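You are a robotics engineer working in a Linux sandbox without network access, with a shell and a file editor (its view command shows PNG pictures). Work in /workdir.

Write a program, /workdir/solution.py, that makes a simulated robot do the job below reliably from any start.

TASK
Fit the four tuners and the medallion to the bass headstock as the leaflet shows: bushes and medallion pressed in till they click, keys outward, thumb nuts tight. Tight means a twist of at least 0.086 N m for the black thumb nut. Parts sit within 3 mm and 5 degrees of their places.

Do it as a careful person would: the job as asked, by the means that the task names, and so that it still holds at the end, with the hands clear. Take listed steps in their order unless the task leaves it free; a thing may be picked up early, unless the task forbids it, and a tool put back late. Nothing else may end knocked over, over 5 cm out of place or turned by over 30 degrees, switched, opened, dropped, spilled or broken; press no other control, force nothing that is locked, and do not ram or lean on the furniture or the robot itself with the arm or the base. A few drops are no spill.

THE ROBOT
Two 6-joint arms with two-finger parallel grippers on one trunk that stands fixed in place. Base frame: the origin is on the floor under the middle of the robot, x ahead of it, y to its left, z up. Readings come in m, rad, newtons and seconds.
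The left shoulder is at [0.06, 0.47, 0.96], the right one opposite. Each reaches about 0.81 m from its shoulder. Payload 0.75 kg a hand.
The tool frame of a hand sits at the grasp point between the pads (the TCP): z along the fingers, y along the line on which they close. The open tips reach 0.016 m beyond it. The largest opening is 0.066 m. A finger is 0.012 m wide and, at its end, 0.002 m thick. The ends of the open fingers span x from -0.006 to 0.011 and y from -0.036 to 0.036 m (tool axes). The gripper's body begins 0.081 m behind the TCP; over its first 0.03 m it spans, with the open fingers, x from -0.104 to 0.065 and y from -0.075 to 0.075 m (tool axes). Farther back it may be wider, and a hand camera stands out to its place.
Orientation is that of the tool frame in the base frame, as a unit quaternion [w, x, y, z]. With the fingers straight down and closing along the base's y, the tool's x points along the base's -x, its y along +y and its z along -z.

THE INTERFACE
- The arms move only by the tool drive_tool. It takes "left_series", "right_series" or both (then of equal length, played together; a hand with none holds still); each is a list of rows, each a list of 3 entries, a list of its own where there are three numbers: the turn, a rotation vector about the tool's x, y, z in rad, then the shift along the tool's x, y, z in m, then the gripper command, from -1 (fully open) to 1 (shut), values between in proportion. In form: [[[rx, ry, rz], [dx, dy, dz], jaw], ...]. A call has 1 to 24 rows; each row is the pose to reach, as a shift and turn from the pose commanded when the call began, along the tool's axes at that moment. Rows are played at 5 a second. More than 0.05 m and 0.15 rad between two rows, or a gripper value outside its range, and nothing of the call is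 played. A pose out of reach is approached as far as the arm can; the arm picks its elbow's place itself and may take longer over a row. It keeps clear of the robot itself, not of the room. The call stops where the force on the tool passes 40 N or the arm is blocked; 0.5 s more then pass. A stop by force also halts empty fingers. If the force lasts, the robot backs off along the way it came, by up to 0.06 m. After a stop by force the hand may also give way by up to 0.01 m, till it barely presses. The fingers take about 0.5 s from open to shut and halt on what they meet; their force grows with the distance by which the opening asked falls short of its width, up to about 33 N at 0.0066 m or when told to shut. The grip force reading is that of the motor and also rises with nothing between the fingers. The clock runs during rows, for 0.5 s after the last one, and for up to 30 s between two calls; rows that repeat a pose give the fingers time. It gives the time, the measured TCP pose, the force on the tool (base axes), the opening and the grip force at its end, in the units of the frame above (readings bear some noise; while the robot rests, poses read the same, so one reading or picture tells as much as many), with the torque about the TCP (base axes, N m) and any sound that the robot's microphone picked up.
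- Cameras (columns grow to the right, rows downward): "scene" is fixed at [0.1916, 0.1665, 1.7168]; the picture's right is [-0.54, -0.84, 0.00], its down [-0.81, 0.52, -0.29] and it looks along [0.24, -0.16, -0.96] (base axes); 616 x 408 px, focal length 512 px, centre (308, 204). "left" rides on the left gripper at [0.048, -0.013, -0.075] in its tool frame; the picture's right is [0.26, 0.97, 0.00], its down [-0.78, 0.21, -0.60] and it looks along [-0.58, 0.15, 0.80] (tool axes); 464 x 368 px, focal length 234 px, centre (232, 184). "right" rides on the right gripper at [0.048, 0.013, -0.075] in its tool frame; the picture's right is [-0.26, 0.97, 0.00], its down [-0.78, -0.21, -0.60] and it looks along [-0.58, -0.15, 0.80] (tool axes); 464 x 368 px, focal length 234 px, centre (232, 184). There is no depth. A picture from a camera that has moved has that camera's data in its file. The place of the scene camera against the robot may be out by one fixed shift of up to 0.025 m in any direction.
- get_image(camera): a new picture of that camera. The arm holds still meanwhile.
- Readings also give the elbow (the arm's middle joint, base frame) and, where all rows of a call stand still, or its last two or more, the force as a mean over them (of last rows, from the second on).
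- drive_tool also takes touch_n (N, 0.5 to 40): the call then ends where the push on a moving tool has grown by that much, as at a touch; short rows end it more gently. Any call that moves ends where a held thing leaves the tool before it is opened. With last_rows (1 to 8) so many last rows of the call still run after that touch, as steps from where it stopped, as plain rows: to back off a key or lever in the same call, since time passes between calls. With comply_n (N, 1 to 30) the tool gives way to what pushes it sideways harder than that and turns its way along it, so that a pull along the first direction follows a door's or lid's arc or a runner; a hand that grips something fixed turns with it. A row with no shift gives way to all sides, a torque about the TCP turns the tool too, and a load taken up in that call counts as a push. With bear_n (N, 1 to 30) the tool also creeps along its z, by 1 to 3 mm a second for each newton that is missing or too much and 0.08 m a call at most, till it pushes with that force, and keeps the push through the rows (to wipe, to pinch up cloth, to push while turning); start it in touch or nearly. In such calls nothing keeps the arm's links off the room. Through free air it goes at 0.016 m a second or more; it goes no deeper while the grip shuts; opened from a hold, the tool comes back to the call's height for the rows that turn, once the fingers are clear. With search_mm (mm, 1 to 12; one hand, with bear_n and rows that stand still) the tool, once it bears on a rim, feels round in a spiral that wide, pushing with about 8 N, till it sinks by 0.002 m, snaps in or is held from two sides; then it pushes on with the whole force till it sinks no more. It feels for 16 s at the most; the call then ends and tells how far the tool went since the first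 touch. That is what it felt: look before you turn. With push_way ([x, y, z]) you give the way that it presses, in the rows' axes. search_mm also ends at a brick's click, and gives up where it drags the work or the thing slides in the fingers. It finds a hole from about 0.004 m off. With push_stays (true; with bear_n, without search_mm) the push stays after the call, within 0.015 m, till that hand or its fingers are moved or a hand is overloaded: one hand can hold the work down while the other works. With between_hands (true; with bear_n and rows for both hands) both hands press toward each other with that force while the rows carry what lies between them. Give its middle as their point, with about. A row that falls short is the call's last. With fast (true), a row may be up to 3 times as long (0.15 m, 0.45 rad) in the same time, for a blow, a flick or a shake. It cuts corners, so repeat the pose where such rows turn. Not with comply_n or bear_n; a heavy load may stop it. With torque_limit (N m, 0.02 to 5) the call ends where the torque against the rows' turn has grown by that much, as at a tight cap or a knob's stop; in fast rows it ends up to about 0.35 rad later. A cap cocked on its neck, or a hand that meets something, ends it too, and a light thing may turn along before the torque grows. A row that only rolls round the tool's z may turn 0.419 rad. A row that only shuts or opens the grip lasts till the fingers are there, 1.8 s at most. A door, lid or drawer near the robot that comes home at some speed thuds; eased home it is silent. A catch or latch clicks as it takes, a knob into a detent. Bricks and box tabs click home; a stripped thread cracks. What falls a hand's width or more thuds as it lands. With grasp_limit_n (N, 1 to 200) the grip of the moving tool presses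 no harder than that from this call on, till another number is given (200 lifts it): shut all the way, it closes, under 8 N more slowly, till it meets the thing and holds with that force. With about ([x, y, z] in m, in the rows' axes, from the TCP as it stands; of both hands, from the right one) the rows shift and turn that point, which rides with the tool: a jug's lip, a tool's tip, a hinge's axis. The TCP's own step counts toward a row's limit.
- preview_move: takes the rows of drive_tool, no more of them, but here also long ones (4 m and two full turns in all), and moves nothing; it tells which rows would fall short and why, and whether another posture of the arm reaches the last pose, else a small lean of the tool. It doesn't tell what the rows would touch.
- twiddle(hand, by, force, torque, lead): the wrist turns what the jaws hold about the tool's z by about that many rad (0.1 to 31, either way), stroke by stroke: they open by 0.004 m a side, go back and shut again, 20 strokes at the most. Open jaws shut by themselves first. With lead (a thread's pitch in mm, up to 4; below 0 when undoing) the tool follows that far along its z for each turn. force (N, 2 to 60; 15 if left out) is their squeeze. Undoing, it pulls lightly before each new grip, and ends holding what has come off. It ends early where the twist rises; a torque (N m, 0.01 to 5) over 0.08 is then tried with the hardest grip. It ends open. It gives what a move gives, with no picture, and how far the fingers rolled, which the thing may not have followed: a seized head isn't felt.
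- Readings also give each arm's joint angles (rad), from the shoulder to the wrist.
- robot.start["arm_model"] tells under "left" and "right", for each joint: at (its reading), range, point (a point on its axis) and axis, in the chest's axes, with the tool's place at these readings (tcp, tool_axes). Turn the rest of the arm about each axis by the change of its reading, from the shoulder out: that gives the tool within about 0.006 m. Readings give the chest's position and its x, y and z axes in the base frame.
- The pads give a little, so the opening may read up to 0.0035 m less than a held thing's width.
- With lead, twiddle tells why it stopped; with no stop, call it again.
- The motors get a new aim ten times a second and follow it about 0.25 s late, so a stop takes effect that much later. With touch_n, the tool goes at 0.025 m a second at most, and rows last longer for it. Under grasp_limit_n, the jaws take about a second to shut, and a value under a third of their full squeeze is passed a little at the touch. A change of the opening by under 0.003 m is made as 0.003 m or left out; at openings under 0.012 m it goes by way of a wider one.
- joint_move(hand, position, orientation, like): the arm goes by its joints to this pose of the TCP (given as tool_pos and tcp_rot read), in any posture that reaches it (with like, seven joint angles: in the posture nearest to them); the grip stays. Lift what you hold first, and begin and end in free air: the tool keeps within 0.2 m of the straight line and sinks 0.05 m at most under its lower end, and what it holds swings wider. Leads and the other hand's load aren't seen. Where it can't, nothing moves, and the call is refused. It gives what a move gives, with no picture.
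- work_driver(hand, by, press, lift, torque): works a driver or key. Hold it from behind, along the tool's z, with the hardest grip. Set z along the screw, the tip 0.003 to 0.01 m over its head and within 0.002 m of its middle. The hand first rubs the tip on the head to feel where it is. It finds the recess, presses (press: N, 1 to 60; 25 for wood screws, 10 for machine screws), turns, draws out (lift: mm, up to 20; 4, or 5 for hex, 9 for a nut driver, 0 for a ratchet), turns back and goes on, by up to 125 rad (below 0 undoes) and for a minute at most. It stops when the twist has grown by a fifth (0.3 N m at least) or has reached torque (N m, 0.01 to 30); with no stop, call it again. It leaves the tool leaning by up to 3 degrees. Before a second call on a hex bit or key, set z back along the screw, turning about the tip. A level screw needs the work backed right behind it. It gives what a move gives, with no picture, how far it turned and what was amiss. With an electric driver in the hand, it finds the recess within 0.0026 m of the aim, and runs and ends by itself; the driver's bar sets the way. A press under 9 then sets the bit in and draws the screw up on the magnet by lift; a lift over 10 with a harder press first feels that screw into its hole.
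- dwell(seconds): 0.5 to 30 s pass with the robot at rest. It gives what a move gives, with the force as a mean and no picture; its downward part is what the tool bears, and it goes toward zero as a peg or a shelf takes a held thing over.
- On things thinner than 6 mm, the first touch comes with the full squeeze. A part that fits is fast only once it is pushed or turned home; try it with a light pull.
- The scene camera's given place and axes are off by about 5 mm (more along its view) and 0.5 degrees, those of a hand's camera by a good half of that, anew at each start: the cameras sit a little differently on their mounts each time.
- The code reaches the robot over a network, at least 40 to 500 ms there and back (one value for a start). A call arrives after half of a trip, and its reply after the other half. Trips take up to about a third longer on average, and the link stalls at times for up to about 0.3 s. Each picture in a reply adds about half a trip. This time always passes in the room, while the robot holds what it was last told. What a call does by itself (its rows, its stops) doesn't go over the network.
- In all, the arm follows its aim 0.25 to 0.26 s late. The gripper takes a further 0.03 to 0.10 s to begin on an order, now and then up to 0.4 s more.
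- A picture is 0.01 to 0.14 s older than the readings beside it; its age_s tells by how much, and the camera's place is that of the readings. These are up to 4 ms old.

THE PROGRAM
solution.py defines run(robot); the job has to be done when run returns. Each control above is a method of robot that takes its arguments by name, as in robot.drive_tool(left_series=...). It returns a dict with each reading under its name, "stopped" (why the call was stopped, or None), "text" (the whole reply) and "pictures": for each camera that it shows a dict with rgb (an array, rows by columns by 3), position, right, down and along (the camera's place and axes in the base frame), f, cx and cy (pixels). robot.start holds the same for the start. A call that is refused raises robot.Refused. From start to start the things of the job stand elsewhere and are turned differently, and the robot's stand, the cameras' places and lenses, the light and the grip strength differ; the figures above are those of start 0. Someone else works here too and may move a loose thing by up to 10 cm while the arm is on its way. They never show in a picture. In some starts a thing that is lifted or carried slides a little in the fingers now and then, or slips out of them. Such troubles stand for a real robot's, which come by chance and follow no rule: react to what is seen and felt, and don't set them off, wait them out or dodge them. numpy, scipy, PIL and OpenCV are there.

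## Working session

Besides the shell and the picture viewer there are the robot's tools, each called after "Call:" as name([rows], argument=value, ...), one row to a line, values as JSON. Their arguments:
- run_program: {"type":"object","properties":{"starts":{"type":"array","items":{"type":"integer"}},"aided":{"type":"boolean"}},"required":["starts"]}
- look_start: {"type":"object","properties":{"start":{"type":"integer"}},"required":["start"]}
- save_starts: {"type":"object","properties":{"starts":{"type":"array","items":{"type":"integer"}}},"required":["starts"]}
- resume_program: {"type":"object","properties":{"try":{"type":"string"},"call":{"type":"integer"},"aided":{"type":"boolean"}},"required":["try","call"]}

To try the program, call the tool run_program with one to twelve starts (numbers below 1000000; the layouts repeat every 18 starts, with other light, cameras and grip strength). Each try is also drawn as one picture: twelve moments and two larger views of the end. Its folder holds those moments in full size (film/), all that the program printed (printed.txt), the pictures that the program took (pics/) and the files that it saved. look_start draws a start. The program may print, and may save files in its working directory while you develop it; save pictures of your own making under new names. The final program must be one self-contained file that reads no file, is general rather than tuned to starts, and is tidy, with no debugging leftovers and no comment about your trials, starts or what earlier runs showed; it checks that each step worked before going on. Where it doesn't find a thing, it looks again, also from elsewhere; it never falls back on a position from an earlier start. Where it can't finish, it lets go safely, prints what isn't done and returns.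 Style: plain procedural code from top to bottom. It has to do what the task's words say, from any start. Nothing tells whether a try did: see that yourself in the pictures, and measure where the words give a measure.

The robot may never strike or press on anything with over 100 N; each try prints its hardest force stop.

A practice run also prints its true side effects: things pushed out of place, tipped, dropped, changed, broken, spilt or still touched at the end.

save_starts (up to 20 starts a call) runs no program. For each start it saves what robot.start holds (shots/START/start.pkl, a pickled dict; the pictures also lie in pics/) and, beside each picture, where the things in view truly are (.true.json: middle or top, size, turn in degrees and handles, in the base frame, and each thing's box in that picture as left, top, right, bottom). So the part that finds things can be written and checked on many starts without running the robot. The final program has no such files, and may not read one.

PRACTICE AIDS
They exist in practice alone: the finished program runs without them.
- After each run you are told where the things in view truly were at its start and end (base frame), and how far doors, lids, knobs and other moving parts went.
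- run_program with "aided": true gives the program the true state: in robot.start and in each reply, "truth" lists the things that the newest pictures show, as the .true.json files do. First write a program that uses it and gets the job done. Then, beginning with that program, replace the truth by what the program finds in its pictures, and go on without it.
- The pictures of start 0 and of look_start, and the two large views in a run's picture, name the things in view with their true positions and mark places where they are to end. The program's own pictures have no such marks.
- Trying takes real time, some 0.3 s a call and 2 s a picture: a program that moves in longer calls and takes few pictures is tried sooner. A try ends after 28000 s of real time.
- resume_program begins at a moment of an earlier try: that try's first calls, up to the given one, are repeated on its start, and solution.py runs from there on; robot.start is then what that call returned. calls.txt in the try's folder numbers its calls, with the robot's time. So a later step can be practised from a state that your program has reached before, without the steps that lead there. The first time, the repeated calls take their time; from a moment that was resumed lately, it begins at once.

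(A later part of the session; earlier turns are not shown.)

```bash
cd /workdir && cat src/c_see.py src/d_cal.py
```

```text
# ---------------------------------------------------------------- shapes
# A shape is a list of edge points, each with its outward normal, its tangent and the colour
# in which the inside exceeds the outside. A thing's pose is a 4 x 4 matrix.

BRIGHT = np.array([0.4, 0.5, 0.1])
DARK = -BRIGHT
BLUISH = np.array([-0.6, 0.0, 1.0])
ANY = np.zeros(3)


def curve(points, tangents, z, tint):
    """A level outline in mm, running anticlockwise round its inside."""
    tangents = np.c_[tangents / norm(tangents)[:, None], np.zeros(len(points))]
    points = np.c_[points, np.full(len(points), z)] * MM
    return np.stack([points, np.cross(tangents, UP), tangents, np.tile(tint, (len(points), 1))], 1)


def ring(radius, tint, centre=(0, 0), z=0, count=32):
    angles = np.arange(count) * 2 * np.pi / count
    spokes = np.c_[np.cos(angles), np.sin(angles)]
    return curve(centre + spokes * radius, spokes[:, ::-1] * [-1, 1] * radius, z, tint)


def line(a, b, tint, z=0, count=12):
    return curve(np.linspace(a, b, count), np.tile(np.subtract(b, a), (count, 1)), z, tint)


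def smooth_outline(points, tint, z=0):
    lengths = np.r_[0, np.cumsum(norm(np.diff(points, axis=0)))]
    spline, along = CubicSpline(lengths, points), np.arange(2, lengths[-1] - 2, 3)
    return curve(spline(along), spline(along, 1), z, tint)


def pose_at(place, axes=np.eye(3)):
    return np.block([[axes, np.reshape(place, (3, 1))], [np.zeros(3), 1]])


def posed(shape, pose):
    result = shape.copy()
    result[:, :3] = shape[:, :3] @ pose[:3, :3].T
    result[:, 0] += pose[:3, 3]
    return result


def spot_on(pose, x=0, y=0, z=0):
    """The place of a thing's point, given in mm along its own axes."""
    return pose[:3] @ [x * MM, y * MM, z * MM, 1]


def turn_of(pose):
    return np.arctan2(pose[1, 0], pose[0, 0])


def tilt_of(pose):
    return np.arccos(np.clip(pose[2, 2], -1, 1))


def moved(pose, step):
    """A pose shifted by the first three numbers and turned about its origin by the last three."""
    return pose_at(spot_on(pose) + step[:3], rot(step[3:]) @ pose[:3, :3])


HOLES = np.array([[21, 25], [21, -45], [-21, 45], [-21, -25]])
HOLE_RADIUS = 8.85
MEDALLION_HOLE = np.array([0, -87])
HEAD_OUTLINE = smooth_outline([
    (-21, -104.2), (-22.7, -93.9), (-26.5, -86.5), (-33.8, -80.1), (-38.7, -72.5), (-41.1, -62.5), (-41.9, -50),
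    (-42.4, -25), (-42.6, 0), (-42.6, 30), (-42.9, 50), (-43, 60), (-42.3, 68.8), (-39.7, 76.2), (-34.5, 80.8),
    (-26.3, 82.5), (-15.1, 80.7), (-3.7, 80.2), (6.2, 81.8), (16.2, 83.6), (27.5, 82.4), (34.4, 79.8), (39.6, 74.9),
    (42.1, 68.7), (43.1, 60), (42.9, 50), (42.6, 30), (42.6, 0), (42.6, -25), (42.3, -50), (41.6, -62.5),
    (38.9, -72.8), (33.2, -81), (26.4, -87), (22.6, -94), (20.9, -104.2)], BRIGHT)
BARE_HEAD = np.concatenate([HEAD_OUTLINE, ring(2.8, DARK, MEDALLION_HOLE, count=12)]
                           + [ring(HOLE_RADIUS, DARK, hole) for hole in HOLES])

STUD_OFFSET = 23.05
STUD_HEIGHT = 14
WORM = (0, -16.5, 6.5)
KEY_EDGE = np.array([(35.0, 4), (38, 9.6), (42.5, 14.6), (49, 16.5), (56, 13.6), (60.8, 7.3)])
PLATE = np.concatenate([
    line((15, -10), (15, 28), ANY, count=16), line((11, 32), (-11, 32), ANY), line((-15, 28), (-15, -10), ANY, count=16),
    ring(9.2, ANY), ring(2.65, ANY, (0, STUD_OFFSET), count=12),
    smooth_outline(np.r_[KEY_EDGE * [1, -1], [(62.3, 0)], KEY_EDGE[::-1]] + WORM[:2], ANY, 7.5)])

FINGER_EDGES = [((8.8, 3.38, 13.18), (14.98, 16.34, -16.9), 20),
                ((-2.61, 0.39, 11.63), (-24.25, 6.45, -46.97), 28),
                ((5.8, 0.04, 15.9), (1.26, 0.03, 15.7), 4)]
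FINGER_BODIES = [[(8.2, 0, 16), (8.2, 2.2, 16), (-1.2, 0, 16), (-28, 7.5, -57), (20, 5.4, -38), (19.5, 25.8, -39),
                  (20, 34, -57), (20, 7, -57)],
                 [(x, y, z) for y in (6, 24.5) for x, z in ((20, -37), (26, -42), (29.6, -47.5), (29.5, -53), (15, -75))]]


def finger_shape(gap):
    rows = []
    for side in (1, -1):
        for a, b, count in FINGER_EDGES:
            for point in np.linspace(a, b, count):
                rows.append([(point + [0, gap / 2 / MM, 0]) * MM, point - [3, 4, -15], np.subtract(b, a), DARK]
                            * np.array([[1, side, 1]] * 3 + [[1, 1, 1]]))
    rows = np.array(rows)
    rows[:, 1:3] /= norm(rows[:, 1:3])[..., None]
    return rows


# ---------------------------------------------------------------- pictures

def mount(hand):
    """The place and axes of a hand's camera in the tool frame."""
    errors = state["errors"][hand]
    along = np.array([-0.5766, 0.1545 * SIDE[hand], 0.8023])
    right = np.cross(along, UP) / norm(along[:2])
    return ([0.048, -0.0128 * SIDE[hand], -0.075] + errors[6:9],
            rot(errors[9:]) @ np.array([right, np.cross(along, right), along]).T)


def take(hand):
    picture = state["robot"].get_image(camera=hand)["pictures"][hand]
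    return {"hand": hand, "q": read_joints(hand), "gap": float(reading(hand, "finger_gap")), "slack": np.zeros(6),
            "rgb": cv2.GaussianBlur(np.asarray(picture["rgb"], np.float32), (0, 0), 0.7),
            "f": picture["f"], "centre": np.array([picture["cx"], picture["cy"]]) - 0.5}


def shot_chain(shot):
    return chain(shot["hand"], shot["q"] + state["errors"][shot["hand"]][:6] + shot["slack"])


def camera(shot):
    place, axes, _ = shot_chain(shot)
    offset, turn = mount(shot["hand"])
    return place + axes @ offset, axes @ turn


def project(shot, eye, points):
    seen = (points - eye[0]) @ eye[1]
    return seen[..., :2] / np.maximum(seen[..., 2:], 0.004) * shot["f"] + shot["centre"]


def on_level(shot, pixels, z):
    """Where the rays through some pixels meet the height z."""
    origin, axes = camera(shot)
    rays = np.c_[(pixels - shot["centre"]) / shot["f"], np.ones(len(pixels))] @ axes.T
    return origin + rays * (z - origin[2]) / np.minimum(rays[:, 2:], -0.05)


def sample(image, pixels, how=cv2.INTER_LINEAR):
    return cv2.remap(image, pixels.astype(np.float32), None, how)


def clear_view(shot):
    """A mask of the pixels that the fingers leave free."""
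    free = np.ones(shot["rgb"].shape[:2], np.uint8)
    for side in (1, -1):
        for body in FINGER_BODIES:
            corners = (np.array(body) * MM + [0, shot["gap"] / 2, 0]) * [1, side, 1]
            pixels = project(shot, mount(shot["hand"]), corners)
            cv2.fillConvexPoly(free, cv2.convexHull(pixels.round().astype(np.int32)), 0)
    return cv2.erode(free, np.ones((5, 5), np.uint8), borderValue=0)


def outline_pixels(shot, eye, shape):
    """A shape's points in a picture, with their outward normals there."""
    pixels = project(shot, eye, shape[:, 0])
    across = (project(shot, eye, shape[:, 0] + shape[:, 2] * 1e-4) - pixels)[:, ::-1] * [1, -1]
    outward = project(shot, eye, shape[:, 0] + shape[:, 1] * 1e-4) - pixels
    return pixels, across * (np.sign(np.sum(across * outward, 1)) / (norm(across) + 1e-12))[:, None]


def trace(shot, eye, shape, reach, free):
    """Seeks each point's edge within reach pixels: gives the points found, their pixels and their normals."""
    pixels, normals = outline_pixels(shot, eye, shape)
    steps = np.arange(-reach - 1, reach + 1.01, 0.25)
    grid = pixels[:, None] + normals[:, None] * steps[:, None]
    colours = sample(shot["rgb"], grid, cv2.INTER_CUBIC)
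    drop = colours[:, :-6] - colours[:, 6:]
    tints = shape[:, 3]
    strength = np.where(tints.any(1)[:, None], np.einsum("nsc,nc->ns", drop, tints), norm(drop) * 0.6)
    peak = strength[:, 1:-1].argmax(1) + 1
    before, best, after = (strength[np.arange(len(peak)), peak + k] for k in (-1, 0, 1))
    shift = steps[peak + 3] + 0.125 * (before - after) / np.minimum(before - 2 * best + after, -1e-9)
    found = (best >= before) & (best >= after) & (best > 6) & sample(free, grid, cv2.INTER_NEAREST).all(1)
    return found, (pixels + normals * shift[:, None])[found], normals[found]


def misfit(shot, eye, points, pixels, normals):
    """How far points lie off their edges, in pixels, and how that grows as they shift."""
    seen = (points - eye[0]) @ eye[1]
    slope = np.c_[normals, -np.sum(normals * seen[:, :2], 1) / seen[:, 2]] * shot["f"] / seen[:, 2:]
    return np.sum((project(shot, eye, points) - pixels) * normals, 1), slope @ eye[1].T


def about(origin, points, slope):
    """How the misfit grows as the points shift together and turn about origin."""
    return np.c_[slope, np.cross(points - origin, slope)]


def trust(miss):
    """Weights that leave stray edges out of a fit."""
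    scale = max(0.3, 2 * np.median(abs(miss))) if len(miss) else 1
    return 4 / (1 + (miss / scale)**2)


# ---------------------------------------------------------------- calibration

def calibrate_mount(hand, shots):
    """Finds how the camera sits on the hand from the outline of the fingers."""
    errors = state["errors"][hand]
    errors[6:] = 0
    first = shots[0]
    shape, eye = finger_shape(first["gap"]), mount(hand)
    normals = outline_pixels(first, eye, shape)[1] * 3
    shifts = np.mgrid[-11:12, -10:11, -14:15].reshape(3, -1).T * MM
    pixels = project(first, eye, shape[:, 0] - shifts[:, None])
    light = np.log(first["rgb"] @ BRIGHT + 10)
    contrast = sample(light, pixels + normals) - sample(light, pixels - normals)
    errors[6:9] = shifts[np.clip(contrast, 0, 0.9).sum(1).argmax()]
    doubt = np.repeat([0.005, 0.005], 3)**-2.0
    inside = cv2.erode(np.ones(light.shape, np.uint8), np.ones((5, 5)), borderValue=0)
    for reach in (7, 5, 3, 2, 2):
        matrix, pull, eye = np.diag(doubt), doubt * errors[6:], mount(hand)
        for shot in shots:
            shape = finger_shape(shot["gap"])
            found, pixels, normals = trace(shot, eye, shape, reach, inside)
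            miss, slope = misfit(shot, eye, shape[found, 0], pixels, normals)
            rows = -about(eye[0], shape[found, 0], slope)
            matrix += rows.T * trust(miss) @ rows
            pull += rows.T * trust(miss) @ miss
        errors[6:] -= np.linalg.solve(matrix, pull)


def dark_spots(shot):
    """The centres and radii, in pixels, of round dark spots on a light ground."""
    grey = shot["rgb"][..., :2].mean(2)
    ground = cv2.morphologyEx(grey, cv2.MORPH_CLOSE, np.ones((41, 41), np.uint8))
    spots = []
    for level in (0.62, 0.72, 0.52, 0.8):
        for contour in cv2.findContours((grey < level * ground).astype(np.uint8), cv2.RETR_LIST, cv2.CHAIN_APPROX_NONE)[0]:
            if 18 <= len(contour) <= 160 and cv2.contourArea(contour, True) < 0:
                (x, y), (narrow, wide), _ = cv2.fitEllipse(contour)
                is_round = narrow > 0.5 * wide and abs(cv2.contourArea(contour) / (np.pi * narrow * wide / 4) - 1) < 0.04
                if is_round and all(np.hypot(x - a, y - b) > r for a, b, r in spots):
                    spots.append((x, y, wide / 2))
    return np.array(spots).reshape(-1, 3)


def spot_head(shot):
    """Finds the headstock by the pattern of its four holes: gives its pose and the holes' pixels, or None."""
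    spots, eye = dark_spots(shot), camera(shot)
    flat = (on_level(shot, spots[:, :2], eye[0][2] - 1) - eye[0])[:, :2] @ [1, 1j]
    pattern = HOLES @ [1, 1j] * MM
    best, best_cost = None, np.inf
    for i, j in np.argwhere(~np.eye(len(spots), dtype=bool)):
        factor, middle = (flat[i] - flat[j]) / (pattern[1] - pattern[2]), (flat[i] + flat[j]) / 2
        drop = 1 / abs(factor)
        gaps = abs((middle + factor * pattern)[:, None] - flat) * drop
        if gaps.min(1).max() > 7 * MM:
            continue
        pose = pose_at(eye[0] + drop * np.array([middle.real, middle.imag, -1]), rot_z(np.angle(factor)))
        holes = spots[gaps.argmin(1)]
        depths = (np.array([spot_on(pose, *hole) for hole in HOLES]) - eye[0]) @ eye[1][:, 2]
        if abs(holes[:, 2] * depths / shot["f"] / MM / HOLE_RADIUS - 1.03).max() > 0.3:
            continue
        probes = np.array([[spot_on(pose, x, y) for x in range(-12, 13, 4)] for y in (0, -100, 100)])
        face, neck, beyond = np.median(sample(shot["rgb"], project(shot, eye, probes)), 1)
        cost = gaps.min(1).max() / MM + (norm(neck - face) - norm(beyond - face)) / 10
        if cost < best_cost:
            best, best_cost = (pose, holes[:, :2]), cost
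    return best


def adjust(shots):
    """Fits the joints' errors and the headstock's pose to all that the shots show of the headstock."""
    doubt = np.r_[np.tile([1, 1, 1, 3, 3, 3], 2) * DEG, 1, 1, 1, 1]**-2.0
    slack_doubt = (np.repeat([0.05, 0.15], 3) * DEG)**-2.0
    for _ in range(4):
        matrix = np.diag(doubt)
        pull = doubt * np.r_[state["errors"]["left"][:6], state["errors"]["right"][:6], np.zeros(4)]
        own_fits = []
        for shot in shots:
            marks, pixels, normals = shot["marks"]
            points = spot_on(state["head"]) + marks @ state["head"][:3, :3].T
            place, _, jacobian = shot_chain(shot)
            miss, slope = misfit(shot, camera(shot), points, pixels, normals)
            weights = trust(miss)
            own = -about(place, points, slope) @ jacobian
            rows = np.c_[own * (shot["hand"] == "left"), own * (shot["hand"] == "right"),
                         about(spot_on(state["head"]), points, slope)[:, [0, 1, 2, 5]]]
            own_matrix = own.T * weights @ own + np.diag(slack_doubt)
            link = own.T * weights @ rows
            own_step = np.linalg.solve(own_matrix, own.T * weights @ miss + slack_doubt * shot["slack"])
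            own_link = np.linalg.solve(own_matrix, link)
            matrix += rows.T * weights @ rows - link.T @ own_link
            pull += rows.T * weights @ miss - link.T @ own_step
            own_fits.append((own_step, own_link))
            shot["miss"] = miss
        step = -np.linalg.solve(matrix, pull)
        state["errors"]["left"][:6] += step[:6]
        state["errors"]["right"][:6] += step[6:12]
        state["head"] = moved(state["head"], np.r_[step[12:15], 0, 0, step[15]])
        for shot, (own_step, own_link) in zip(shots, own_fits):
            shot["slack"] -= own_step + own_link @ step


def match_holes(shot):
    """Pairs the holes, where they are expected but for a common shift, with dark spots."""
    spots, eye = dark_spots(shot), camera(shot)
    places = np.array([spot_on(state["head"], *hole) for hole in HOLES])
    expected = project(shot, eye, places)
    radii = HOLE_RADIUS * MM * shot["f"] / ((places - eye[0]) @ eye[1][:, 2])
    shifts = spots[:, :2] - expected[:, None]
    alike = (abs(spots[:, 2] / radii[:, None] - 1.03) < 0.3) & (norm(shifts) < 50)
    pairings = [np.argwhere(alike & (norm(shifts - shift) < 0.8 * radii[:, None])) for shift in shifts[alike]]
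    pairs = max(pairings, key=len, default=np.zeros((0, 2), int))
    return pairs[:, 0], spots[pairs[:, 1], :2]


def mark_holes(shot):
    """Notes where a shot shows the headstock's holes; tells whether it does."""
    sighting = spot_head(shot)
    if sighting and norm(spot_on(sighting[0]) - spot_on(state.setdefault("head", sighting[0]))) < 0.08:
        pose, pixels = sighting
        holes = np.arange(4)[::1 if abs(wrap(turn_of(pose) - turn_of(state["head"]))) < np.pi / 2 else -1]
    elif "head" in state:
        holes, pixels = match_holes(shot)
    else:
        return False
    marks = np.c_[HOLES * MM, np.zeros(4)][holes]
    shot["marks"] = (np.repeat(marks, 2, 0), np.repeat(pixels, 2, 0), np.tile(np.eye(2), (len(holes), 1)))
    return len(holes) >= 3


def calibrate_arms(shots):
    for reach in (8, 4, 2, 2):
        for shot in shots:
            found, pixels, normals = trace(shot, camera(shot), posed(BARE_HEAD, state["head"]), reach, clear_view(shot))
            shot["marks"] = (BARE_HEAD[found, 0], pixels, normals)
        adjust(shots)
```

```bash
cd /workdir && cat src/e_survey.py src/f_skill.py
```

```text
# ---------------------------------------------------------------- looking round

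def reaching(hand, place, least=0.0, point=np.zeros(3), reach=EASY_REACH):
    """The working attitude with the least lean that brings a point of the tool to a place."""
    for lean in np.arange(least, 50 * DEG, DEG):
        axes = flipped(hand, place, lean)
        if norm(wrist_of(hand, place - axes @ point, axes)) <= reach:
            break
    return axes


def look_at(hand, target, distance, lean=25 * DEG, turn=0.0, column=0.0):
    """Takes a shot in which target lies just beyond the fingertips."""
    offset, view = mount(hand)
    point = offset + view @ [column, -0.37, 0.93] * distance
    for extra in np.arange(0, 40 * DEG, DEG):
        axes = flipped(hand, target, lean + extra) @ rot_z(SIDE[hand] * turn)
        place = target - axes @ point
        axes = flipped(hand, place, lean + extra) @ rot_z(SIDE[hand] * turn)
        if norm(wrist_of(hand, target - axes @ point, axes)) <= REACH:
            break
    swing(hand, target - axes @ point, axes)
    return take(hand)


def park(hand):
    """Moves a hand up and aside, out of the other's way."""
    place = SHOULDER[hand] + [0.34, -0.14 * SIDE[hand], 0.02]
    swing(hand, place, flipped(hand, place, 10 * DEG))


SEARCH_PLACES = [(x, y, 0.99) for x in (0.48, 0.43, 0.52, 0.35) for y in (0.12, 0.17, 0.07, 0.24, 0.0, -0.08)]
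HEAD_VIEWS = [(0.23, 22, 0, 0), (0.2, 40, 0, 0), (0.19, 25, 0, 0.4), (0.19, 25, 0, -0.4), (0.19, 10, 60, 0),
              (0.17, 0, 0, 0), (0.15, 28, 0, 0), (0.15, 12, 0, 0)]


def find_headstock():
    """Finds the headstock and calibrates both arms on it; tells whether that worked."""
    for hand in HANDS:
        reset_aim(hand)
        park(hand)
    shots = []
    for hand in HANDS:
        for x, y, z in SEARCH_PLACES:
            if shots:
                own = [look_at(hand, spot_on(state["head"]), 0.24, x, 0, y - 0.12)]
            else:
                swing(hand, np.array([x, y, z]), reaching(hand, np.array([x, y, z]), 28 * DEG, reach=REACH))
                own = [take(hand)]
            calibrate_mount(hand, own)
            if mark_holes(own[0]):
                break
        else:
            return False
        shots += own
        for distance, lean, turn, column in HEAD_VIEWS:
            adjust(shots)
            own.append(look_at(hand, spot_on(state["head"]), distance, lean * DEG, turn * DEG, column))
            if mark_holes(own[-1]):
                shots.append(own[-1])
        set_gap(hand, 22 * MM)
        calibrate_mount(hand, own[::-1] + [take(hand)])
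        set_gap(hand, FULL_GAP)
        park(hand)
    adjust(shots)
    state["head"] = max(state["head"], state["head"] @ pose_at(np.zeros(3), rot_z(np.pi)),
                        key=lambda pose: sum(agreement(shot, posed(BARE_HEAD, pose)) for shot in shots))
    calibrate_arms(shots)
    state["shots"] = shots
    return True


def agreement(shot, shape):
    """The share of a placed shape's points in view at which the shot shows an edge."""
    eye, free = camera(shot), clear_view(shot)
    found, pixels, normals = trace(shot, eye, shape, 3, free)
    hits = np.sum(abs(misfit(shot, eye, shape[found, 0], pixels, normals)[0]) < 1)
    in_view = sample(free, project(shot, eye, shape[None, :, 0]), cv2.INTER_NEAREST).sum()
    return hits / max(in_view, 0.4 * len(shape))


def edge_directions(image):
    """How clearly each pixel lies on an edge, as a complex number at twice the angle of the edge's normal."""
    slope = (cv2.Sobel(image, -1, 1, 0) + 1j * cv2.Sobel(image, -1, 0, 1)) / 8
    return np.sum(slope**2, 2) / (np.sum(abs(slope)**2, 2) + 60)


def sweep(shot, shape, centre, radius, turns=(0.0,), count=1):
    """The poses near centre, and at its height, at which a shape best matches a shot's edges, with their scores."""
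    eye = camera(shot)
    pitch = max(0.5 * MM, 0.8 * norm(centre - eye[0]) / shot["f"])
    size = norm(shape[:, 0, :2]).max()
    half = int((radius + size) / pitch) + 6
    grid = centre + np.dstack([*np.meshgrid(*[np.arange(-half, half + 1)] * 2), np.zeros((2 * half + 1,) * 2)]) * pitch
    pixels = project(shot, eye, grid)
    edges = edge_directions(sample(shot["rgb"], pixels, cv2.INTER_CUBIC))
    edges *= cv2.erode(sample(clear_view(shot), pixels, cv2.INTER_NEAREST), np.ones((3, 3)))
    best, best_turn = np.full(edges.shape, -1.0), np.zeros(edges.shape)
    for turn in turns:
        model = posed(shape, pose_at(centre, rot_z(turn)))
        cells = ((on_level(shot, project(shot, eye, model[:, 0]), centre[2]) - centre)[:, :2] / pitch).round().astype(int)
        span = abs(cells).max()
        stencil = np.zeros((2 * span + 1,) * 2, np.complex64)
        np.add.at(stencil, (cells[:, 1] + span, cells[:, 0] + span), (model[:, 1, :2] @ [1, 1j])**2 / len(model))
        score = cv2.filter2D(edges.real, -1, stencil.real) + cv2.filter2D(edges.imag, -1, stencil.imag)
        best_turn[score > best] = turn
        best = np.maximum(best, score)
    best[norm(grid - centre) > radius] = -1
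    found = []
    for _ in range(count):
        cell = np.unravel_index(best.argmax(), best.shape)
        found.append((pose_at(grid[cell], rot_z(best_turn[cell])), best[cell]))
        best[norm(grid - grid[cell]) < min(size, 0.02)] = -1
    return found


RESTING = np.r_[3 * MM, 3 * MM, 0.3 * MM, 0.05 * DEG, 0.05 * DEG, 5 * DEG]


def refine(shots, shape, pose, doubt=RESTING, reaches=(3, 2, 1.5)):
    """Fits a thing's pose to its edges in some shots, starting from a pose that is about right."""
    change, doubt = np.zeros(6), np.array(doubt)**-2.0
    views = [(shot, camera(shot), shot.get("free", clear_view(shot))) for shot in shots]
    for reach in reaches:
        matrix, pull, model = np.diag(doubt), doubt * change, posed(shape, moved(pose, change))
        for shot, eye, free in views:
            found, pixels, normals = trace(shot, eye, model, reach, free)
            miss, slope = misfit(shot, eye, model[found, 0], pixels, normals)
            rows = about(spot_on(pose) + change[:3], model[found, 0], slope)
            matrix += rows.T * trust(miss) @ rows
            pull += rows.T * trust(miss) @ miss
        change -= np.linalg.solve(matrix, pull)
    return moved(pose, change)


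# ---------------------------------------------------------------- handling

TIP = np.array([3.5, 0, 15.8]) * MM
HEEL = np.array([-0.5, 0, 15.8]) * MM
CRUISE = 32
TOPS = {"bush": -20, "nut": -7.5, "post": 8, "medallion": -22.5, "plate": -42.2}
LENGTHS = {"bush": 13.7, "nut": 19, "post": 49, "medallion": 10.5}
GRIP_DEPTHS = {"bush": 4.5, "nut": 7, "post": 5, "medallion": 2}
SHAPES = {"bush": np.r_[ring(7.0, DARK), ring(8.3, BRIGHT)],
          "nut": np.r_[ring(2.65, DARK, count=20), ring(8.2, BRIGHT)],
          "post": np.r_[ring(5.05, DARK, count=20), ring(10.9, BRIGHT, count=37)],
          "medallion": np.r_[ring(7.8, DARK), ring(9.4, BRIGHT)],
          "plate": PLATE}
FIXED = np.r_[MM, MM, 0.5 * MM, 0.01 * DEG, 0.01 * DEG, 0.2 * DEG]
AFLOAT = np.r_[3 * MM, 3 * MM, 2 * MM, 0.05 * DEG, 0.05 * DEG, 5 * DEG]
HELD = np.r_[2 * MM, 2 * MM, 1 * MM, 2 * DEG, 2 * DEG, 3 * DEG]


def level(height):
    """The z of a height in mm over the headstock's face."""
    return state["head"][2, 3] + height * MM


def tool_pose(hand):
    return pose_at(*tool(hand))


def travel(hand, point, place, axes, **options):
    """Takes a point of the tool to a place, up and over all that stands about."""
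    here, top = where(hand, point), level(CRUISE)
    if norm((place - here)[:2]) > 0.02 or abs(inverse(hand, place - axes @ point, axes) - true_joints(hand)).max() > 0.7:
        if here[2] < top - 4 * MM:
            slide(hand, point, np.r_[here[:2], top], pace=0.02)
        swing(hand, np.r_[place[:2], max(place[2], top)] - axes @ point, axes, **options)
    slide(hand, point, place, axes, 0.016, **options)


def sight(shot, shape, pose, radius, turns=(0.0,), doubt=RESTING, least=0.6):
    """Finds a thing in a shot, near a pose; gives its pose or None."""
    finds = [refine([shot], shape, find, doubt)
             for find, _ in sweep(shot, shape, spot_on(pose), radius, turn_of(pose) + np.array(turns), 2)]
    scores = [agreement(shot, posed(shape, find)) for find in finds]
    return finds[np.argmax(scores)] if max(scores) > least else None


def feel_down(hand, point, place, depth, turn=lambda: 0.0, tries=36):
    """Pecks lightly round a place with a point of the tool till it sinks below it by depth."""
    offset, lowest, misses = np.zeros(3), -np.inf, 0
    for _ in range(tries):
        miss = place - where(hand, point)
        if miss[2] > depth:
            return True
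        if miss[2] < lowest + 0.5 * MM and miss[2] > -1.5 * MM:
            misses += 1
            offset = rot_z(2.4 * misses)[:, 0] * 0.25 * MM * np.sqrt(max(misses - 3, 0))
        lowest = max(lowest, miss[2])
        nudge(hand, point, np.r_[(miss + offset)[:2], -2.5 * MM], turn())
        show('peck', hand, point, place)
    return False


def check_hold(hand, shot, kind, held):
    """Measures how a thing sits in the fingers; gives None if it is not there."""
    pose = refine([shot], SHAPES[kind], tool_pose(hand) @ held, HELD if kind == "plate" else RESTING, (8, 5, 3, 2, 1.5))
    print('hold', P6(pose, tool_pose(hand) @ held), round(agreement(shot, posed(SHAPES[kind], pose)), 2), 'tilt', round(tilt_of(pose) / DEG, 1), end=''); truth(kind, spot_on(pose))
    return np.linalg.inv(tool_pose(hand)) @ pose


def grasp_round(hand, kind, pose, lean):
    """Takes a round part by its sides and draws it straight up; gives its pose in the tool frame, or None."""
    for _ in range(3):
        axes = flipped(hand, spot_on(pose), lean)
        travel(hand, TIP, spot_on(pose, z=12), axes, gap=0.034)
        before, pose = pose, sight(take(hand), SHAPES[kind], pose, 0.02, doubt=AFLOAT)
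        if pose is None:
            return None
        print(kind, P6(pose, before))
        if norm(spot_on(pose) - spot_on(before)) < 6 * MM:
            break
    goal = spot_on(pose, z=-GRIP_DEPTHS[kind])
    slide(hand, TIP, goal, axes, 0.008)
    settle(hand, TIP, goal, 0.6 * MM, 0.7 * MM)
    show('at', hand, TIP, goal)
    set_gap(hand, 0)
    held = check_hold(hand, take(hand), kind, np.linalg.inv(tool_pose(hand)) @ pose)
    foot = spot_on(held, z=-LENGTHS[kind])
    slide(hand, foot, np.r_[where(hand, foot)[:2], level(CRUISE)], pace=0.008)
    show('held', hand, TIP, goal)
    return held


def present(hand, kind, held, x, y, z):
    """Holds a round part just over a point of the headstock; gives the part's foot in the tool frame and that point."""
    lean = np.arccos(-held[2, 2])
    place = spot_on(state["head"], x, y, z)
    travel(hand, spot_on(held, z=-LENGTHS[kind]), place + UP * 4 * MM, flipped(hand, place, lean))
    shot = take(hand)
    held = check_hold(hand, shot, kind, held)
    head = refine([shot], head_shape(), state["head"], FIXED)
    print('head', P6(head, state["head"]))
    return spot_on(held, z=-LENGTHS[kind]), spot_on(head, x, y, z)


def head_shape():
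    return BARE_HEAD
```

```bash
cd /workdir && cat src/h_plate.py src/i_nut.py src/z_dev.py dev/x.py dev/x_bush.py; cat dev/ed.py dev/vis.py
```

```text
# ---------------------------------------------------------------- the plates

ALL_TURNS = np.arange(0, 360, 3) * DEG


def seat_of(index, head):
    """Where a plate belongs."""
    x, y = HOLES[index]
    return head @ pose_at(np.array([x, y, 1.8]) * MM, rot_z(np.pi * (x < 0)))


def plate_grip(along, heading, lean, side=0.0):
    """The tool's pose on a plate, with the fingertips either side of the worm or its shaft."""
    tip_over = rot([side, 0, 0])
    axes = tip_over @ attitude(heading, lean, np.pi)
    return pose_at((WORM + tip_over @ [along - 2 * np.cos(heading), 0, -4.5]) * MM - axes @ HEEL, axes)


def strain(hand, pose):
    """How near a pose of the tool comes to the arm's limits: over 0 it is too near."""
    q = inverse(hand, spot_on(pose), pose[:3, :3])
    stretch = norm(wrist_of(hand, spot_on(pose), pose[:3, :3]))
    return max((stretch - 0.58) * 6, abs(q[5]) - 2.8, abs(q[3]) - 2.2, 0.3 - q[4], q[4] - 1.95)


def survey_plates():
    """The poses of the loose plates."""
    finds = []
    for x, y in ((0, 150), (30, 240), (-90, 200), (-80, 80)):
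        shot = look_at("left", spot_on(state["head"], x, y, TOPS["plate"]), 0.25)
        centre = on_level(shot, shot["centre"][None], level(TOPS["plate"]))[0]
        for pose, score in sweep(shot, PLATE, centre, 0.2, ALL_TURNS, 5):
            pose = refine([shot], PLATE, pose, AFLOAT)
            if agreement(shot, posed(PLATE, pose)) > 0.68:
                finds.append((score, pose))
    plates = []
    for _, pose in sorted(finds, key=lambda find: -find[0]):
        if all(norm(spot_on(pose) - spot_on(other)) > 0.025 for other in plates):
            plates.append(pose)
    return plates


def grasp_plate(hand, pose, grip):
    """Takes hold of a plate and raises it a little; gives its pose in the tool frame, or None."""
    for _ in range(3):
        goal = pose @ grip
        travel(hand, HEEL, spot_on(goal, *HEEL / MM) + UP * 0.022, goal[:3, :3], gap=0.02)
        before, pose = pose, sight(take(hand), PLATE, pose, 0.015, np.arange(-9, 10, 3) * DEG, AFLOAT, 0.5)
        if pose is None:
            return None
        print('plate', P6(pose, before))
        if norm(spot_on(pose) - spot_on(before)) < 6 * MM:
            break
    goal = pose @ grip
    slide(hand, HEEL, spot_on(goal, *HEEL / MM) + UP * MM, goal[:3, :3], 0.008)
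    settle(hand, HEEL, spot_on(goal, *HEEL / MM), 1 * MM, 0.6 * MM)
    show('at', hand, HEEL, spot_on(goal, *HEEL / MM))
    set_gap(hand, 0)
    held = np.linalg.inv(tool_pose(hand)) @ pose
    slide(hand, HEEL, where(hand, HEEL) + UP * 0.007)
    show('held', hand, HEEL, spot_on(goal, *HEEL / MM))
    return check_hold(hand, take(hand), "plate", held)


def restage(hand, pose, final_grip, spots):
    """Lays a plate down at one of some free spots, turned so that it can be taken with final_grip."""
    plans = []
    for heading in (0, np.pi):
        for lean in np.arange(0, 31, 10) * DEG:
            grip = plate_grip(26, heading, lean)
            for spot in spots:
                for turn in np.arange(0, 360, 10) * DEG:
                    stage = pose_at(spot - rot_z(turn) @ [0.02, 0, 0], rot_z(turn))
                    worst = max(strain(hand, pose @ grip), strain(hand, stage @ grip), strain(hand, stage @ final_grip))
                    rolls = [inverse(hand, spot_on(goal), goal[:3, :3])[5] for goal in (pose @ grip, stage @ grip)]
                    plans.append((max(worst, -0.1) * 20 + abs(rolls[0] - rolls[1]) * 0.3 + lean * 3, grip, stage))
    cost, grip, stage = min(plans, key=lambda plan: plan[0])
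    print('restage', cost, turn_of(stage) / DEG)
    held = grasp_plate(hand, pose, grip)
    if held is None:
        return None
    if norm(spot_on(np.linalg.inv(state["head"]) @ pose)[:2]) < 0.13:
        slide(hand, HEEL, where(hand, HEEL) + pose[:3, 0] * 0.025)
    goal = stage @ np.linalg.inv(held)
    travel(hand, spot_on(held), spot_on(stage) + UP * 3 * MM, goal[:3, :3])
    settle(hand, spot_on(held), spot_on(stage), 3 * MM, 1 * MM, 3)
    set_gap(hand, 0.02)
    slide(hand, HEEL, where(hand, HEEL) + UP * 0.025)
    return stage


def final_plate_grip(hand, index):
    seat = seat_of(index, state["head"])
    sense = np.sign(HOLES[index, 0])
    grips = [plate_grip(0, np.pi * (sense < 0), lean * DEG, -sense * max(lean - 30, 0) * DEG) for lean in range(18, 42)]
    return next((grip for grip in grips if strain(hand, seat @ grip) < -0.05), grips[-1])


def lay_plate(hand, index, held):
    seat = seat_of(index, state["head"])
    for height in (5, 2):
        eye = spot_on(held, 0, STUD_OFFSET, -1.8)
        stud = spot_on(seat, 0, STUD_OFFSET, STUD_HEIGHT - 1.8)
        travel(hand, eye, stud + UP * height * MM, (seat @ np.linalg.inv(held))[:3, :3])
        shot = take(hand)
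        held = check_hold(hand, shot, "plate", held)
        head = refine([shot], BARE_HEAD, state["head"], FIXED)
        print('head', P6(head, state["head"]))
        seat = seat_of(index, head)
    eye = spot_on(held, 0, STUD_OFFSET, -1.8)
    stud = spot_on(seat, 0, STUD_OFFSET, STUD_HEIGHT - 1.8)
    feel_down(hand, eye, stud, 3 * MM)
    held = check_hold(hand, take(hand), "plate", held)
    hole = spot_on(held, 0, 0, -1.8)
    feel_down(hand, hole, spot_on(seat, 0, 0, 2), 3 * MM, lambda: wrap(turn_of(seat) - turn_of(tool_pose(hand) @ held)), 16)
    held = check_hold(hand, take(hand), "plate", held)
    set_gap(hand, 0.015)
    slide(hand, HEEL, where(hand, HEEL) + UP * 0.04)
    pose = refine([look_at(hand, spot_on(seat, 15), 0.14)], PLATE, seat, HELD)
    print('LAID', P6(pose, seat)); truth('plate', spot_on(seat, 23))


# ---------------------------------------------------------------- the thumb nuts

PAD = np.array([3.3, 0, 13]) * MM
ROLL_LIMIT = 2.75
ROLL_STIFFNESS = 8.0
TWIST = 0.21


def stroke(hand, **options):
    """Rolls the hand to the end of its range about the line from the wrist to the pads."""
    q = true_joints(hand)
    centre, axes = where(hand, PAD), tool(hand)[1]
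    line_of_roll = (PAD + UP * HAND_LENGTH) / norm(PAD + UP * HAND_LENGTH)
    angle = ROLL_LIMIT - read_joints(hand)[5]
    frames = [axes @ rot(line_of_roll * part) for part in np.linspace(0, angle, int(abs(angle) / 0.135) + 2)[1:]]
    return play(hand, [steer(hand, inverse(hand, centre - frame @ PAD, frame)) for frame in frames], **options)


def is_tight(hand):
    """Twists the gripped nut; tells whether it stands firm against that."""
    set_gap(hand, 0, grasp_limit_n=200)
    q = true_joints(hand)
    firm = 0
    for _ in range(14):
        q[5] = true_joints(hand)[5] + TWIST / ROLL_STIFFNESS * (1.5 if firm == 0 else 1.15)
        play(hand, [steer(hand, q)] * 2)
        twist = (q[5] - true_joints(hand)[5]) * ROLL_STIFFNESS
        print('twist %.2f %.2f' % (twist, -reading(hand, 'ft_torque') @ tool(hand)[1][:, 2]), end='; ')
        if twist < 0.07:
            return False
        firm += twist > 0.8 * TWIST
        if firm == 2:
            return True
    return False


import pickle, sys
np.set_printoptions(precision=2, suppress=True, linewidth=200)
LOG = []
class Counted:
    def __init__(s, robot): s.robot = robot; s.n = 0; s.truth = None; s.Refused = robot.Refused
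    def __getattr__(s, name):
        def call(**k):
            r = getattr(s.robot, name)(**k); s.n += 1
            if name == 'get_image': s.truth = r.get('truth'); s.raw = r['pictures'][k['camera']]['rgb']
            return r
        return call
def begin(robot):
    state.update(robot=Counted(robot), reading=robot.start, told={}, gap={h: FULL_GAP for h in HANDS}, errors={h: np.zeros(12) for h in HANDS})
_take = take
TAG = ['']
def take(hand):
    s = _take(hand); r = state['robot']
    LOG.append({**s, 'rgb': np.array(r.raw, np.uint8), 'n': r.n, 'truth': r.truth, 'tag': TAG[0]})
    return s
MOVES = []
_play = play
def play(hand, aims, gap=None, **o):
    q0 = true_joints(hand); a0 = aim(hand); r = _play(hand, aims, gap, **o)
    MOVES.append(dict(hand=hand, n=state['robot'].n, q0=q0, a0=a0, a=aim(hand), q=true_joints(hand), rows=len(aims), F=reading(hand, 'wrist_force'), T=reading(hand, 'ft_torque'), t=state['reading']['time'], tag=TAG[0]))
    if r: print('STOP', state['robot'].n, r)
    return r
def keep(): return {k: v for k, v in state.items() if k not in ('robot', 'reading', 'shots')}
def save(): pickle.dump((keep(), LOG), open('log.pkl', 'wb')); pickle.dump(MOVES, open('moves.pkl', 'wb'))
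def checkpoint(name):
    state['reading'] = state['robot'].dwell(seconds=0.5)
    pickle.dump(keep(), open(f'ck_{state["robot"].n}.pkl', 'wb')); print('CHECKPOINT', name, state['robot'].n)
def restore(robot, run, n):
    begin(robot); state.update(pickle.load(open(f'/workdir/runs/{run}/ck_{n}.pkl', 'rb'))); state['robot'].n = n; fix()
def fix():
    H = state.get('head')
    if H is not None and H.ndim == 1: state['head'] = pose_at(H[:3], rot_z(H[3]))
def P6(p, ref=np.eye(4)):
    p = np.linalg.inv(ref) @ p; return np.r_[spot_on(p) / MM, rotvec(p[:3, :3]) / DEG].round(1)
def load(run):
    import glob
    a = run.split(':'); st, L = pickle.load(open(sorted(glob.glob(f'/workdir/runs/{int(a[0]):03d}_*' + ('t' + a[1] if a[1:] else '')))[0] + '/log.pkl', 'rb'))
    state.clear(); state.update(st); fix()
    for s in L: s['raw'] = s['rgb']; s['rgb'] = cv2.GaussianBlur(s['rgb'].astype(np.float32), (0, 0), 0.7)
    return L
def show(t, h, point=None, ref=None):
    p = where(h, TIP if point is None else point); A = rot_z(bearing(h, p)); r = state['reading']
    print(state['robot'].n, t, ((p - ref) @ A * 1e3).round(1), 'F', (reading(h, 'wrist_force') @ A).round(1), 'e', ((true_joints(h) - aim(h)) * 1e3).round().astype(int), 'gap', reading(h, 'finger_gap'), reading(h, 'finger_force'), r['stopped'] or '', extra())
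def extra():
    return ' | '.join(l for l in state['reading']['text'].split('\n') if not l.startswith(('time', 'left_', 'right_', 'chest', 'left joints', 'right joints', 'stops so far')))
def truth(name, near):
    T = [t for t in state['robot'].truth or [] if name in t['name']]
    if T:
        t = min(T, key=lambda t: norm(t['centre'] - near[:3])); print('   truth', t['centre'], 'tilt', t['tilt'], 'yaw', t['yaw'], t['foot_top_z'])
def observer(h='right'):
    p = np.array([0.47, -0.06, 0.87]) if h == 'right' else np.array([0.44, 0.17, 0.86])
    R = attitude(bearing(h, p) + SIDE[h] * -0.6, 22 * DEG, 0); swing(h, p + [-0.05, 0.08 * SIDE[h], 0.1], R); swing(h, p, R)
def run(robot):
    restore(robot,'025_start2',450);H=state['head'];h='left';stud=state['stud'];pt=PAD
    def tq(t): print(state['robot'].n,t,'%.0f'%state['reading']['time'],((where(h,pt)-stud)*1e3).round(1),'q5 %.2f'%true_joints(h)[5],reading(h,'finger_gap'),reading(h,'finger_force'),extra(),end='')
    try:
        set_gap(h,0.034);turned=0
        for k in range(14):
            g=stud+UP*max(0.007-turned*0.000127,0.001)
            if k: q=aim(h);q[5]=-ROLL_LIMIT;play(h,[q])
            slide(h,pt,g,attitude(bearing(h,g),17*DEG,-ROLL_LIMIT));settle(h,pt,g,0.8*MM,1.2*MM)
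            set_gap(h,0,grasp_limit_n=14);r=true_joints(h)[5]
            st=stroke(h,torque_limit=[0.04,0.04,0.06,0.06,0.08][min(k,4)]);turned+=true_joints(h)[5]-r;tq('turn');take('right');truth('nut',stud)
            if st and is_tight(h): break
            set_gap(h,0.034)
        set_gap(h,0.034);tq('end');take('right');truth('nut',stud)
        checkpoint('down')
    finally: save()
def run(robot):
    begin(robot)
    try:
        ok=find_headstock();S=state['shots'];H=state['head']
        print(ok,(H*1e3).round(1),np.array([np.median(abs(s['miss'])) for s in S]))
        checkpoint('cal');observer()
        h='left';sh=SHAPES['bush']
        for k,y in((2,116),(0,58),(3,16),(1,-34)):
            hole=spot_on(H,*HOLES[k]);R=reaching(h,hole+UP*0.008,15*DEG,TIP);lean=np.arccos(-R[2,2]);print('lean',lean/DEG)
            p=spot_on(H,-171.5,y,-18.5)
            if k==3: park('right')
            s=look_at(h,p,0.14,lean);q,c=sweep(s,sh,p,0.03)[0];q=refine([s],sh,q)
            p=q[:3];R=flipped(h,p,lean)
            slide(h,TIP,p+UP*0.010,R,gap=0.028);s=take(h);q=refine([s],sh,sweep(s,sh,p,0.005)[0][0]);print('bush',(q[:3]-p)*1e3);p=q[:3]
            g=p-UP*0.0045;slide(h,TIP,g,R,0.006)
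            for i in range(4):
                if norm(g-where(h,TIP))<0.8*MM: break
                nudge(h,TIP,g-where(h,TIP))
            show('at',h,ref=p)
            set_gap(h,0)
            P,A=tool(h);pt=A.T@(p-P);pt[1]=0;foot=pt-A.T@UP*0.014
            slide(h,TIP,g+UP*0.06,pace=0.025);take(h);truth('bush',where(h,pt))
            R=flipped(h,hole,lean);swing(h,hole+UP*0.03-R@foot,R)
            slide(h,foot,hole+UP*0.004,R);show('over',h,foot,hole);s=take(h);truth('bush',hole)
            H2=refine([s],BARE_HEAD,H,(MM,MM,MM,.3*DEG));print('head',(H2-H)*1e3);hole=spot_on(H2,*HOLES[k])
            for i in range(20):
                m=hole-where(h,foot)
                if m[2]>3*MM: break
                nudge(h,foot,m*[1,1,0]-UP*0.002);show('down',h,foot,hole)
            take(h);truth('bush',hole);take('right')
            set_gap(h,0.024);slide(h,TIP,hole+UP*0.016);take(h);truth('bush',hole);take('right');checkpoint('in')
            heel=np.array([1.5,0,15.8])*MM;set_gap(h,0.004 if k in(2,1) else 0.008)
            for i in range(3): nudge(h,heel,hole+UP*[0.010,0.007,0.004][i]-where(h,heel));show('over',h,heel,hole)
            q=true_joints(h)
            for f in(5,10,15,20,25,30,34):
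                play(h,[steer(h,true_joints(h),0,-UP*f)]*5);show('press %d'%f,h,heel,hole)
            take(h);truth('bush',hole);take('right')
            slide(h,TIP,hole+UP*0.04);take(h);truth('bush',hole);take('right');checkpoint('bush')
    finally: save()
def sub(f,*pairs):
    f='/workdir/src/'+f;s=open(f).read()
    for a,b in zip(pairs[::2],pairs[1::2]):
        assert a in s,(f,a)
        s=s.replace(a,b)
    open(f,'w').write(s)
def setdef(f,name,text):
    import re
    f='/workdir/src/'+f;s=open(f).read()
    m=re.search(r'^def '+name+r'\(.*?(?=^\S|\Z)',s,re.S|re.M);assert m,name
    body=m.group(0);tail=body[len(body.rstrip()):]
    s=s[:m.start()]+(text.strip('\n')+tail if text else '')+s[m.end():]
    open(f,'w').write(s)
from lib import *
from mont import mont
def draw(s,shapes=(),scale=1,centre=None,half=60,eye=None):
    eye=camera(s) if eye is None else eye
    im=s['raw'][...,::-1];o=np.zeros(2)
    if centre is not None:
        c=project(s,eye,np.array(centre)) if len(centre)==3 else np.array(centre);o=(c-half).round();im=cv2.warpAffine(im,np.array([[1,0,-o[0]],[0,1,-o[1]]],float),(2*half,2*half))
    im=cv2.resize(im,None,fx=scale,fy=scale,interpolation=cv2.INTER_CUBIC if scale>1 else cv2.INTER_AREA)
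    for k,sh in enumerate(shapes):
        for u in project(s,eye,sh[:,0] if sh.ndim==3 else sh):
            u=(u-o+0.5)*scale-0.5
            if abs(u).max()<5000: cv2.circle(im,(int(round(u[0])),int(round(u[1]))),1 if scale>1.9 else 0,[(0,255,0),(0,0,255),(255,0,255),(255,0,0)][k%4],-1)
    cv2.putText(im,f"{s['n']} {s['tag']}",(3,12),0,0.4,(0,255,0),1)
    return im
def out(ims,cols): mont(ims,'/workdir/v/m.png',cols)
```

View /workdir/start0/pics/000_scene.png

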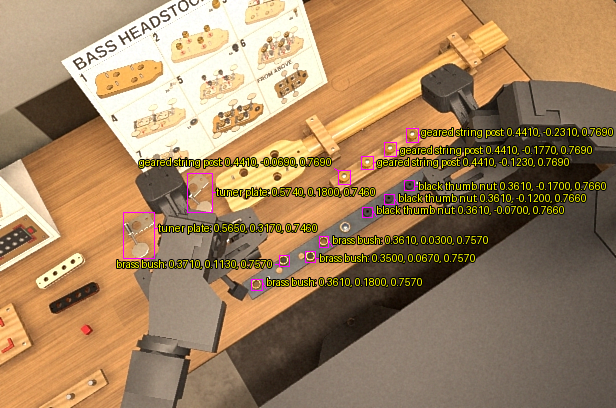

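```bash
cd /workdir && ls runs | tail -30; ls shots pics | head -60; ls dev; cat runs/029_start2/printed.txt | tail -20; cat dev/p1.py | head -40
```

```text
009_start0
010_start0
010_start1
010_start10
010_start2
010_start4
010_start8
011_start0
012_start0
013_start0
014_start0
014_start1
014_start2
015_start0
016_start0
017_start0
018_start0
018_start1
019_start0
019_start2
020_start2
021_start2
022_start2
023_start2
024_start2
025_start2
026_start2
027_start2
028_start2
029_start2
pics:

shots:
0
1
10
11
12
13
14
15
16
17
2
3
4
5
6
7
8
9
base.py
cal1.pkl
cal1.py
cal2.pkl
cal2.py
cal3.py
cal3_dir.pkl
cal3_gain.pkl
cal3_none.pkl
cal3_sg.pkl
cal4.py
cal4h.py
cal5.pkl
cal5.py
cal5h.py
cal6.py
cal7.py
dir.txt
ed.py
fg1.py
fg2.py
fr1.py
fr2.py
fr3.py
fr4.py
fr5.py
gain.txt
geo.py
kin0.py
lib.py
mont.py
none.txt
o1.py
o2.py
outline.npy
p1.py
p2.py
p3.py
p4.py
plot.py
s2.py
s3.py
sg.txt
sysid.py
t1.py
t2.py
v.py
vis.py
x.py
x_bush.py
x_nut1.py
  File "<frozen runpy>", line 88, in _run_code
  File "solution.py", line 1040, in run
    if k: q=aim(h);q[5]=-ROLL_LIMIT;play(h,[q])
                                    ~~~~^^^^^^^
  File "solution.py", line 999, in play
    q0 = true_joints(hand); a0 = aim(hand); r = _play(hand, aims, gap, **o)
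                                                ~~~~~^^^^^^^^^^^^^^^^^^^^^^
  File "solution.py", line 166, in play
    state["reading"] = state["robot"].drive_tool(**{f"{hand}_series": rows}, **options)
                       ~~~~~~~~~~~~~~~~~~~~~~~~~^^^^^^^^^^^^^^^^^^^^^^^^^^^^^^^^^^^^^^^
  File "solution.py", line 984, in call
    r = getattr(s.robot, name)(**k); s.n += 1
           ~~~~~~~~~~~~^^
Refused: row 1 steps farther than a row can; nothing moved
from vis import *
L=load('23:2')
p=pose_at(np.array([480.52,290.7,744.71])*MM,rot_z(210.8*DEG));D=np.r_[3*MM,3*MM,3*MM,1e-3,1e-3,.1]
R=[];ims=[]
groups=np.repeat(range(8),[16,12,16,32,12,5,5,len(PLATE)-98])
for s in L:
    q=refine([s],PLATE,p,D,(5,4,3,2));eye=camera(s);m=posed(PLATE,q)
    f,px,nr=trace(s,eye,m,2.5,clear_view(s));miss,sl=misfit(s,eye,m[f,0],px,nr)
    r=np.full(len(m),np.nan);r[f]=-miss/np.sum(sl*m[f,1],1)/MM;R.append(r)
    print(s['n'],P6(q,p),np.array([np.nanmedian(r[groups==g]) for g in range(8)]),round(agreement(s,m),2))
R=np.array(R)[[0,1,2,3,8,9]]
for g in(3,4,7):print(np.nanmedian(R,0)[groups==g].round(1))
```

```bash
cd /workdir && cat > dev/t.py <<'E'
def run(robot):
    for rows,o in (([[[0,0,0.4],[0,0,0],-1]],{}),([[[0,0,-0.4],[0,0,0],-1]],{}),([[[0,0,0.4],[0,0,0],1]],{}),([[[0,0,-0.4],[0,0,0],1]],{'torque_limit':2}),([[[0,0,0.4],[0,0,0],-1]],{'torque_limit':2}),([[[0.001,0,-0.4],[0.001,0,0],-1]],{'torque_limit':2}),([[[0,0,0.4*k],[0,0,0],-1] for k in range(1,4)],{'fast':True}),([[[0,0,-0.44*k],[0,0,0],-1] for k in range(1,7)],{'fast':True})):
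        try:
            r=robot.drive_tool(left_series=rows,**o);print('ok',r['time'],r['left_joint angles'],r['stopped'],r['pictures'].keys())
        except robot.Refused as e: print('refused',e)
E
cp dev/t.py solution.py
```

```text
(no output)
```

Call:
run_program(starts=[2], aided=true)

```text
start 2: the program ran to its end; ended at 11 s after 8 calls; force stops 0; side effects: none; picture: runs/030_start2/film.png
truly, at the start (base frame, m): tuner plate middle [0.46, 0.117, 0.746], turned -120.0 degrees; geared string post middle [0.441, -0.069, 0.769], turned -90.0 degrees; tuner plate middle [0.453, 0.282, 0.746], turned -59.0 degrees; geared string post middle [0.441, -0.123, 0.769], turned -90.0 degrees; tuner plate middle [0.574, 0.203, 0.746], turned -89.0 degrees; geared string post middle [0.441, -0.177, 0.769], turned -90.0 degrees; tuner plate middle [0.614, 0.334, 0.746], turned -62.0 degrees; geared string post middle [0.441, -0.231, 0.769], turned -90.0 degrees; brass bush middle [0.361, 0.18, 0.757], turned -90.0 degrees; black thumb nut middle [0.361, -0.07, 0.766], turned -90.0 degrees; brass bush middle [0.354, 0.115, 0.757], turned -93.0 degrees; black thumb nut middle [0.361, -0.12, 0.766], turned -90.0 degrees; brass bush middle [0.361, 0.08, 0.757], turned -90.0 degrees; black thumb nut middle [0.361, -0.17, 0.766], turned -90.0 degrees; brass bush middle [0.361, 0.03, 0.757], turned -90.0 degrees; black thumb nut middle [0.361, -0.22, 0.766], turned -90.0 degrees
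truly, at the end (base frame, m): tuner plate middle [0.46, 0.117, 0.746], turned -120.0 degrees; geared string post middle [0.441, -0.069, 0.769], turned -90.0 degrees; tuner plate middle [0.453, 0.282, 0.746], turned -59.0 degrees; geared string post middle [0.441, -0.123, 0.769], turned -90.0 degrees; tuner plate middle [0.574, 0.203, 0.746], turned -89.0 degrees; geared string post middle [0.441, -0.177, 0.769], turned -90.0 degrees; tuner plate middle [0.614, 0.334, 0.746], turned -62.0 degrees; geared string post middle [0.441, -0.231, 0.769], turned -90.0 degrees; brass bush middle [0.361, 0.18, 0.757], turned -90.0 degrees; black thumb nut middle [0.361, -0.07, 0.766], turned -90.0 degrees; brass bush middle [0.354, 0.115, 0.757], turned -93.0 degrees; black thumb nut middle [0.361, -0.12, 0.766], turned -90.0 degrees; brass bush middle [0.361, 0.08, 0.757], turned -90.0 degrees; black thumb nut middle [0.361, -0.17, 0.766], turned -90.0 degrees; brass bush middle [0.361, 0.03, 0.757], turned -90.0 degrees; black thumb nut middle [0.361, -0.22, 0.766], turned -90.0 degrees
ok 0.9 [0.88, 0.152, 0.0, 1.297, -0.002, 1.71, 0.487] None dict_keys([])
ok 1.9 [0.881, 0.152, 0.0, 1.297, -0.002, 1.71, 0.873] None dict_keys([])
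ok 3.5 [0.881, 0.152, 0.0, 1.295, 0.0, 1.71, 0.483] None dict_keys([])
ok 4.5 [0.881, 0.152, 0.0, 1.295, 0.002, 1.71, 0.869] None dict_keys([])
ok 6.1 [0.881, 0.152, 0.0, 1.295, 0.002, 1.71, 0.483] None dict_keys([])
ok 7.2 [0.881, 0.152, 0.0, 1.299, 0.0, 1.705, 0.874] None dict_keys([])
ok 8.7 [0.881, 0.152, 0.0, 1.3, 0.003, 1.705, -0.316] None dict_keys([])
ok 10.8 [0.881, 0.15, 0.0, 1.3, -0.002, 1.705, 2.313] None dict_keys([])
```

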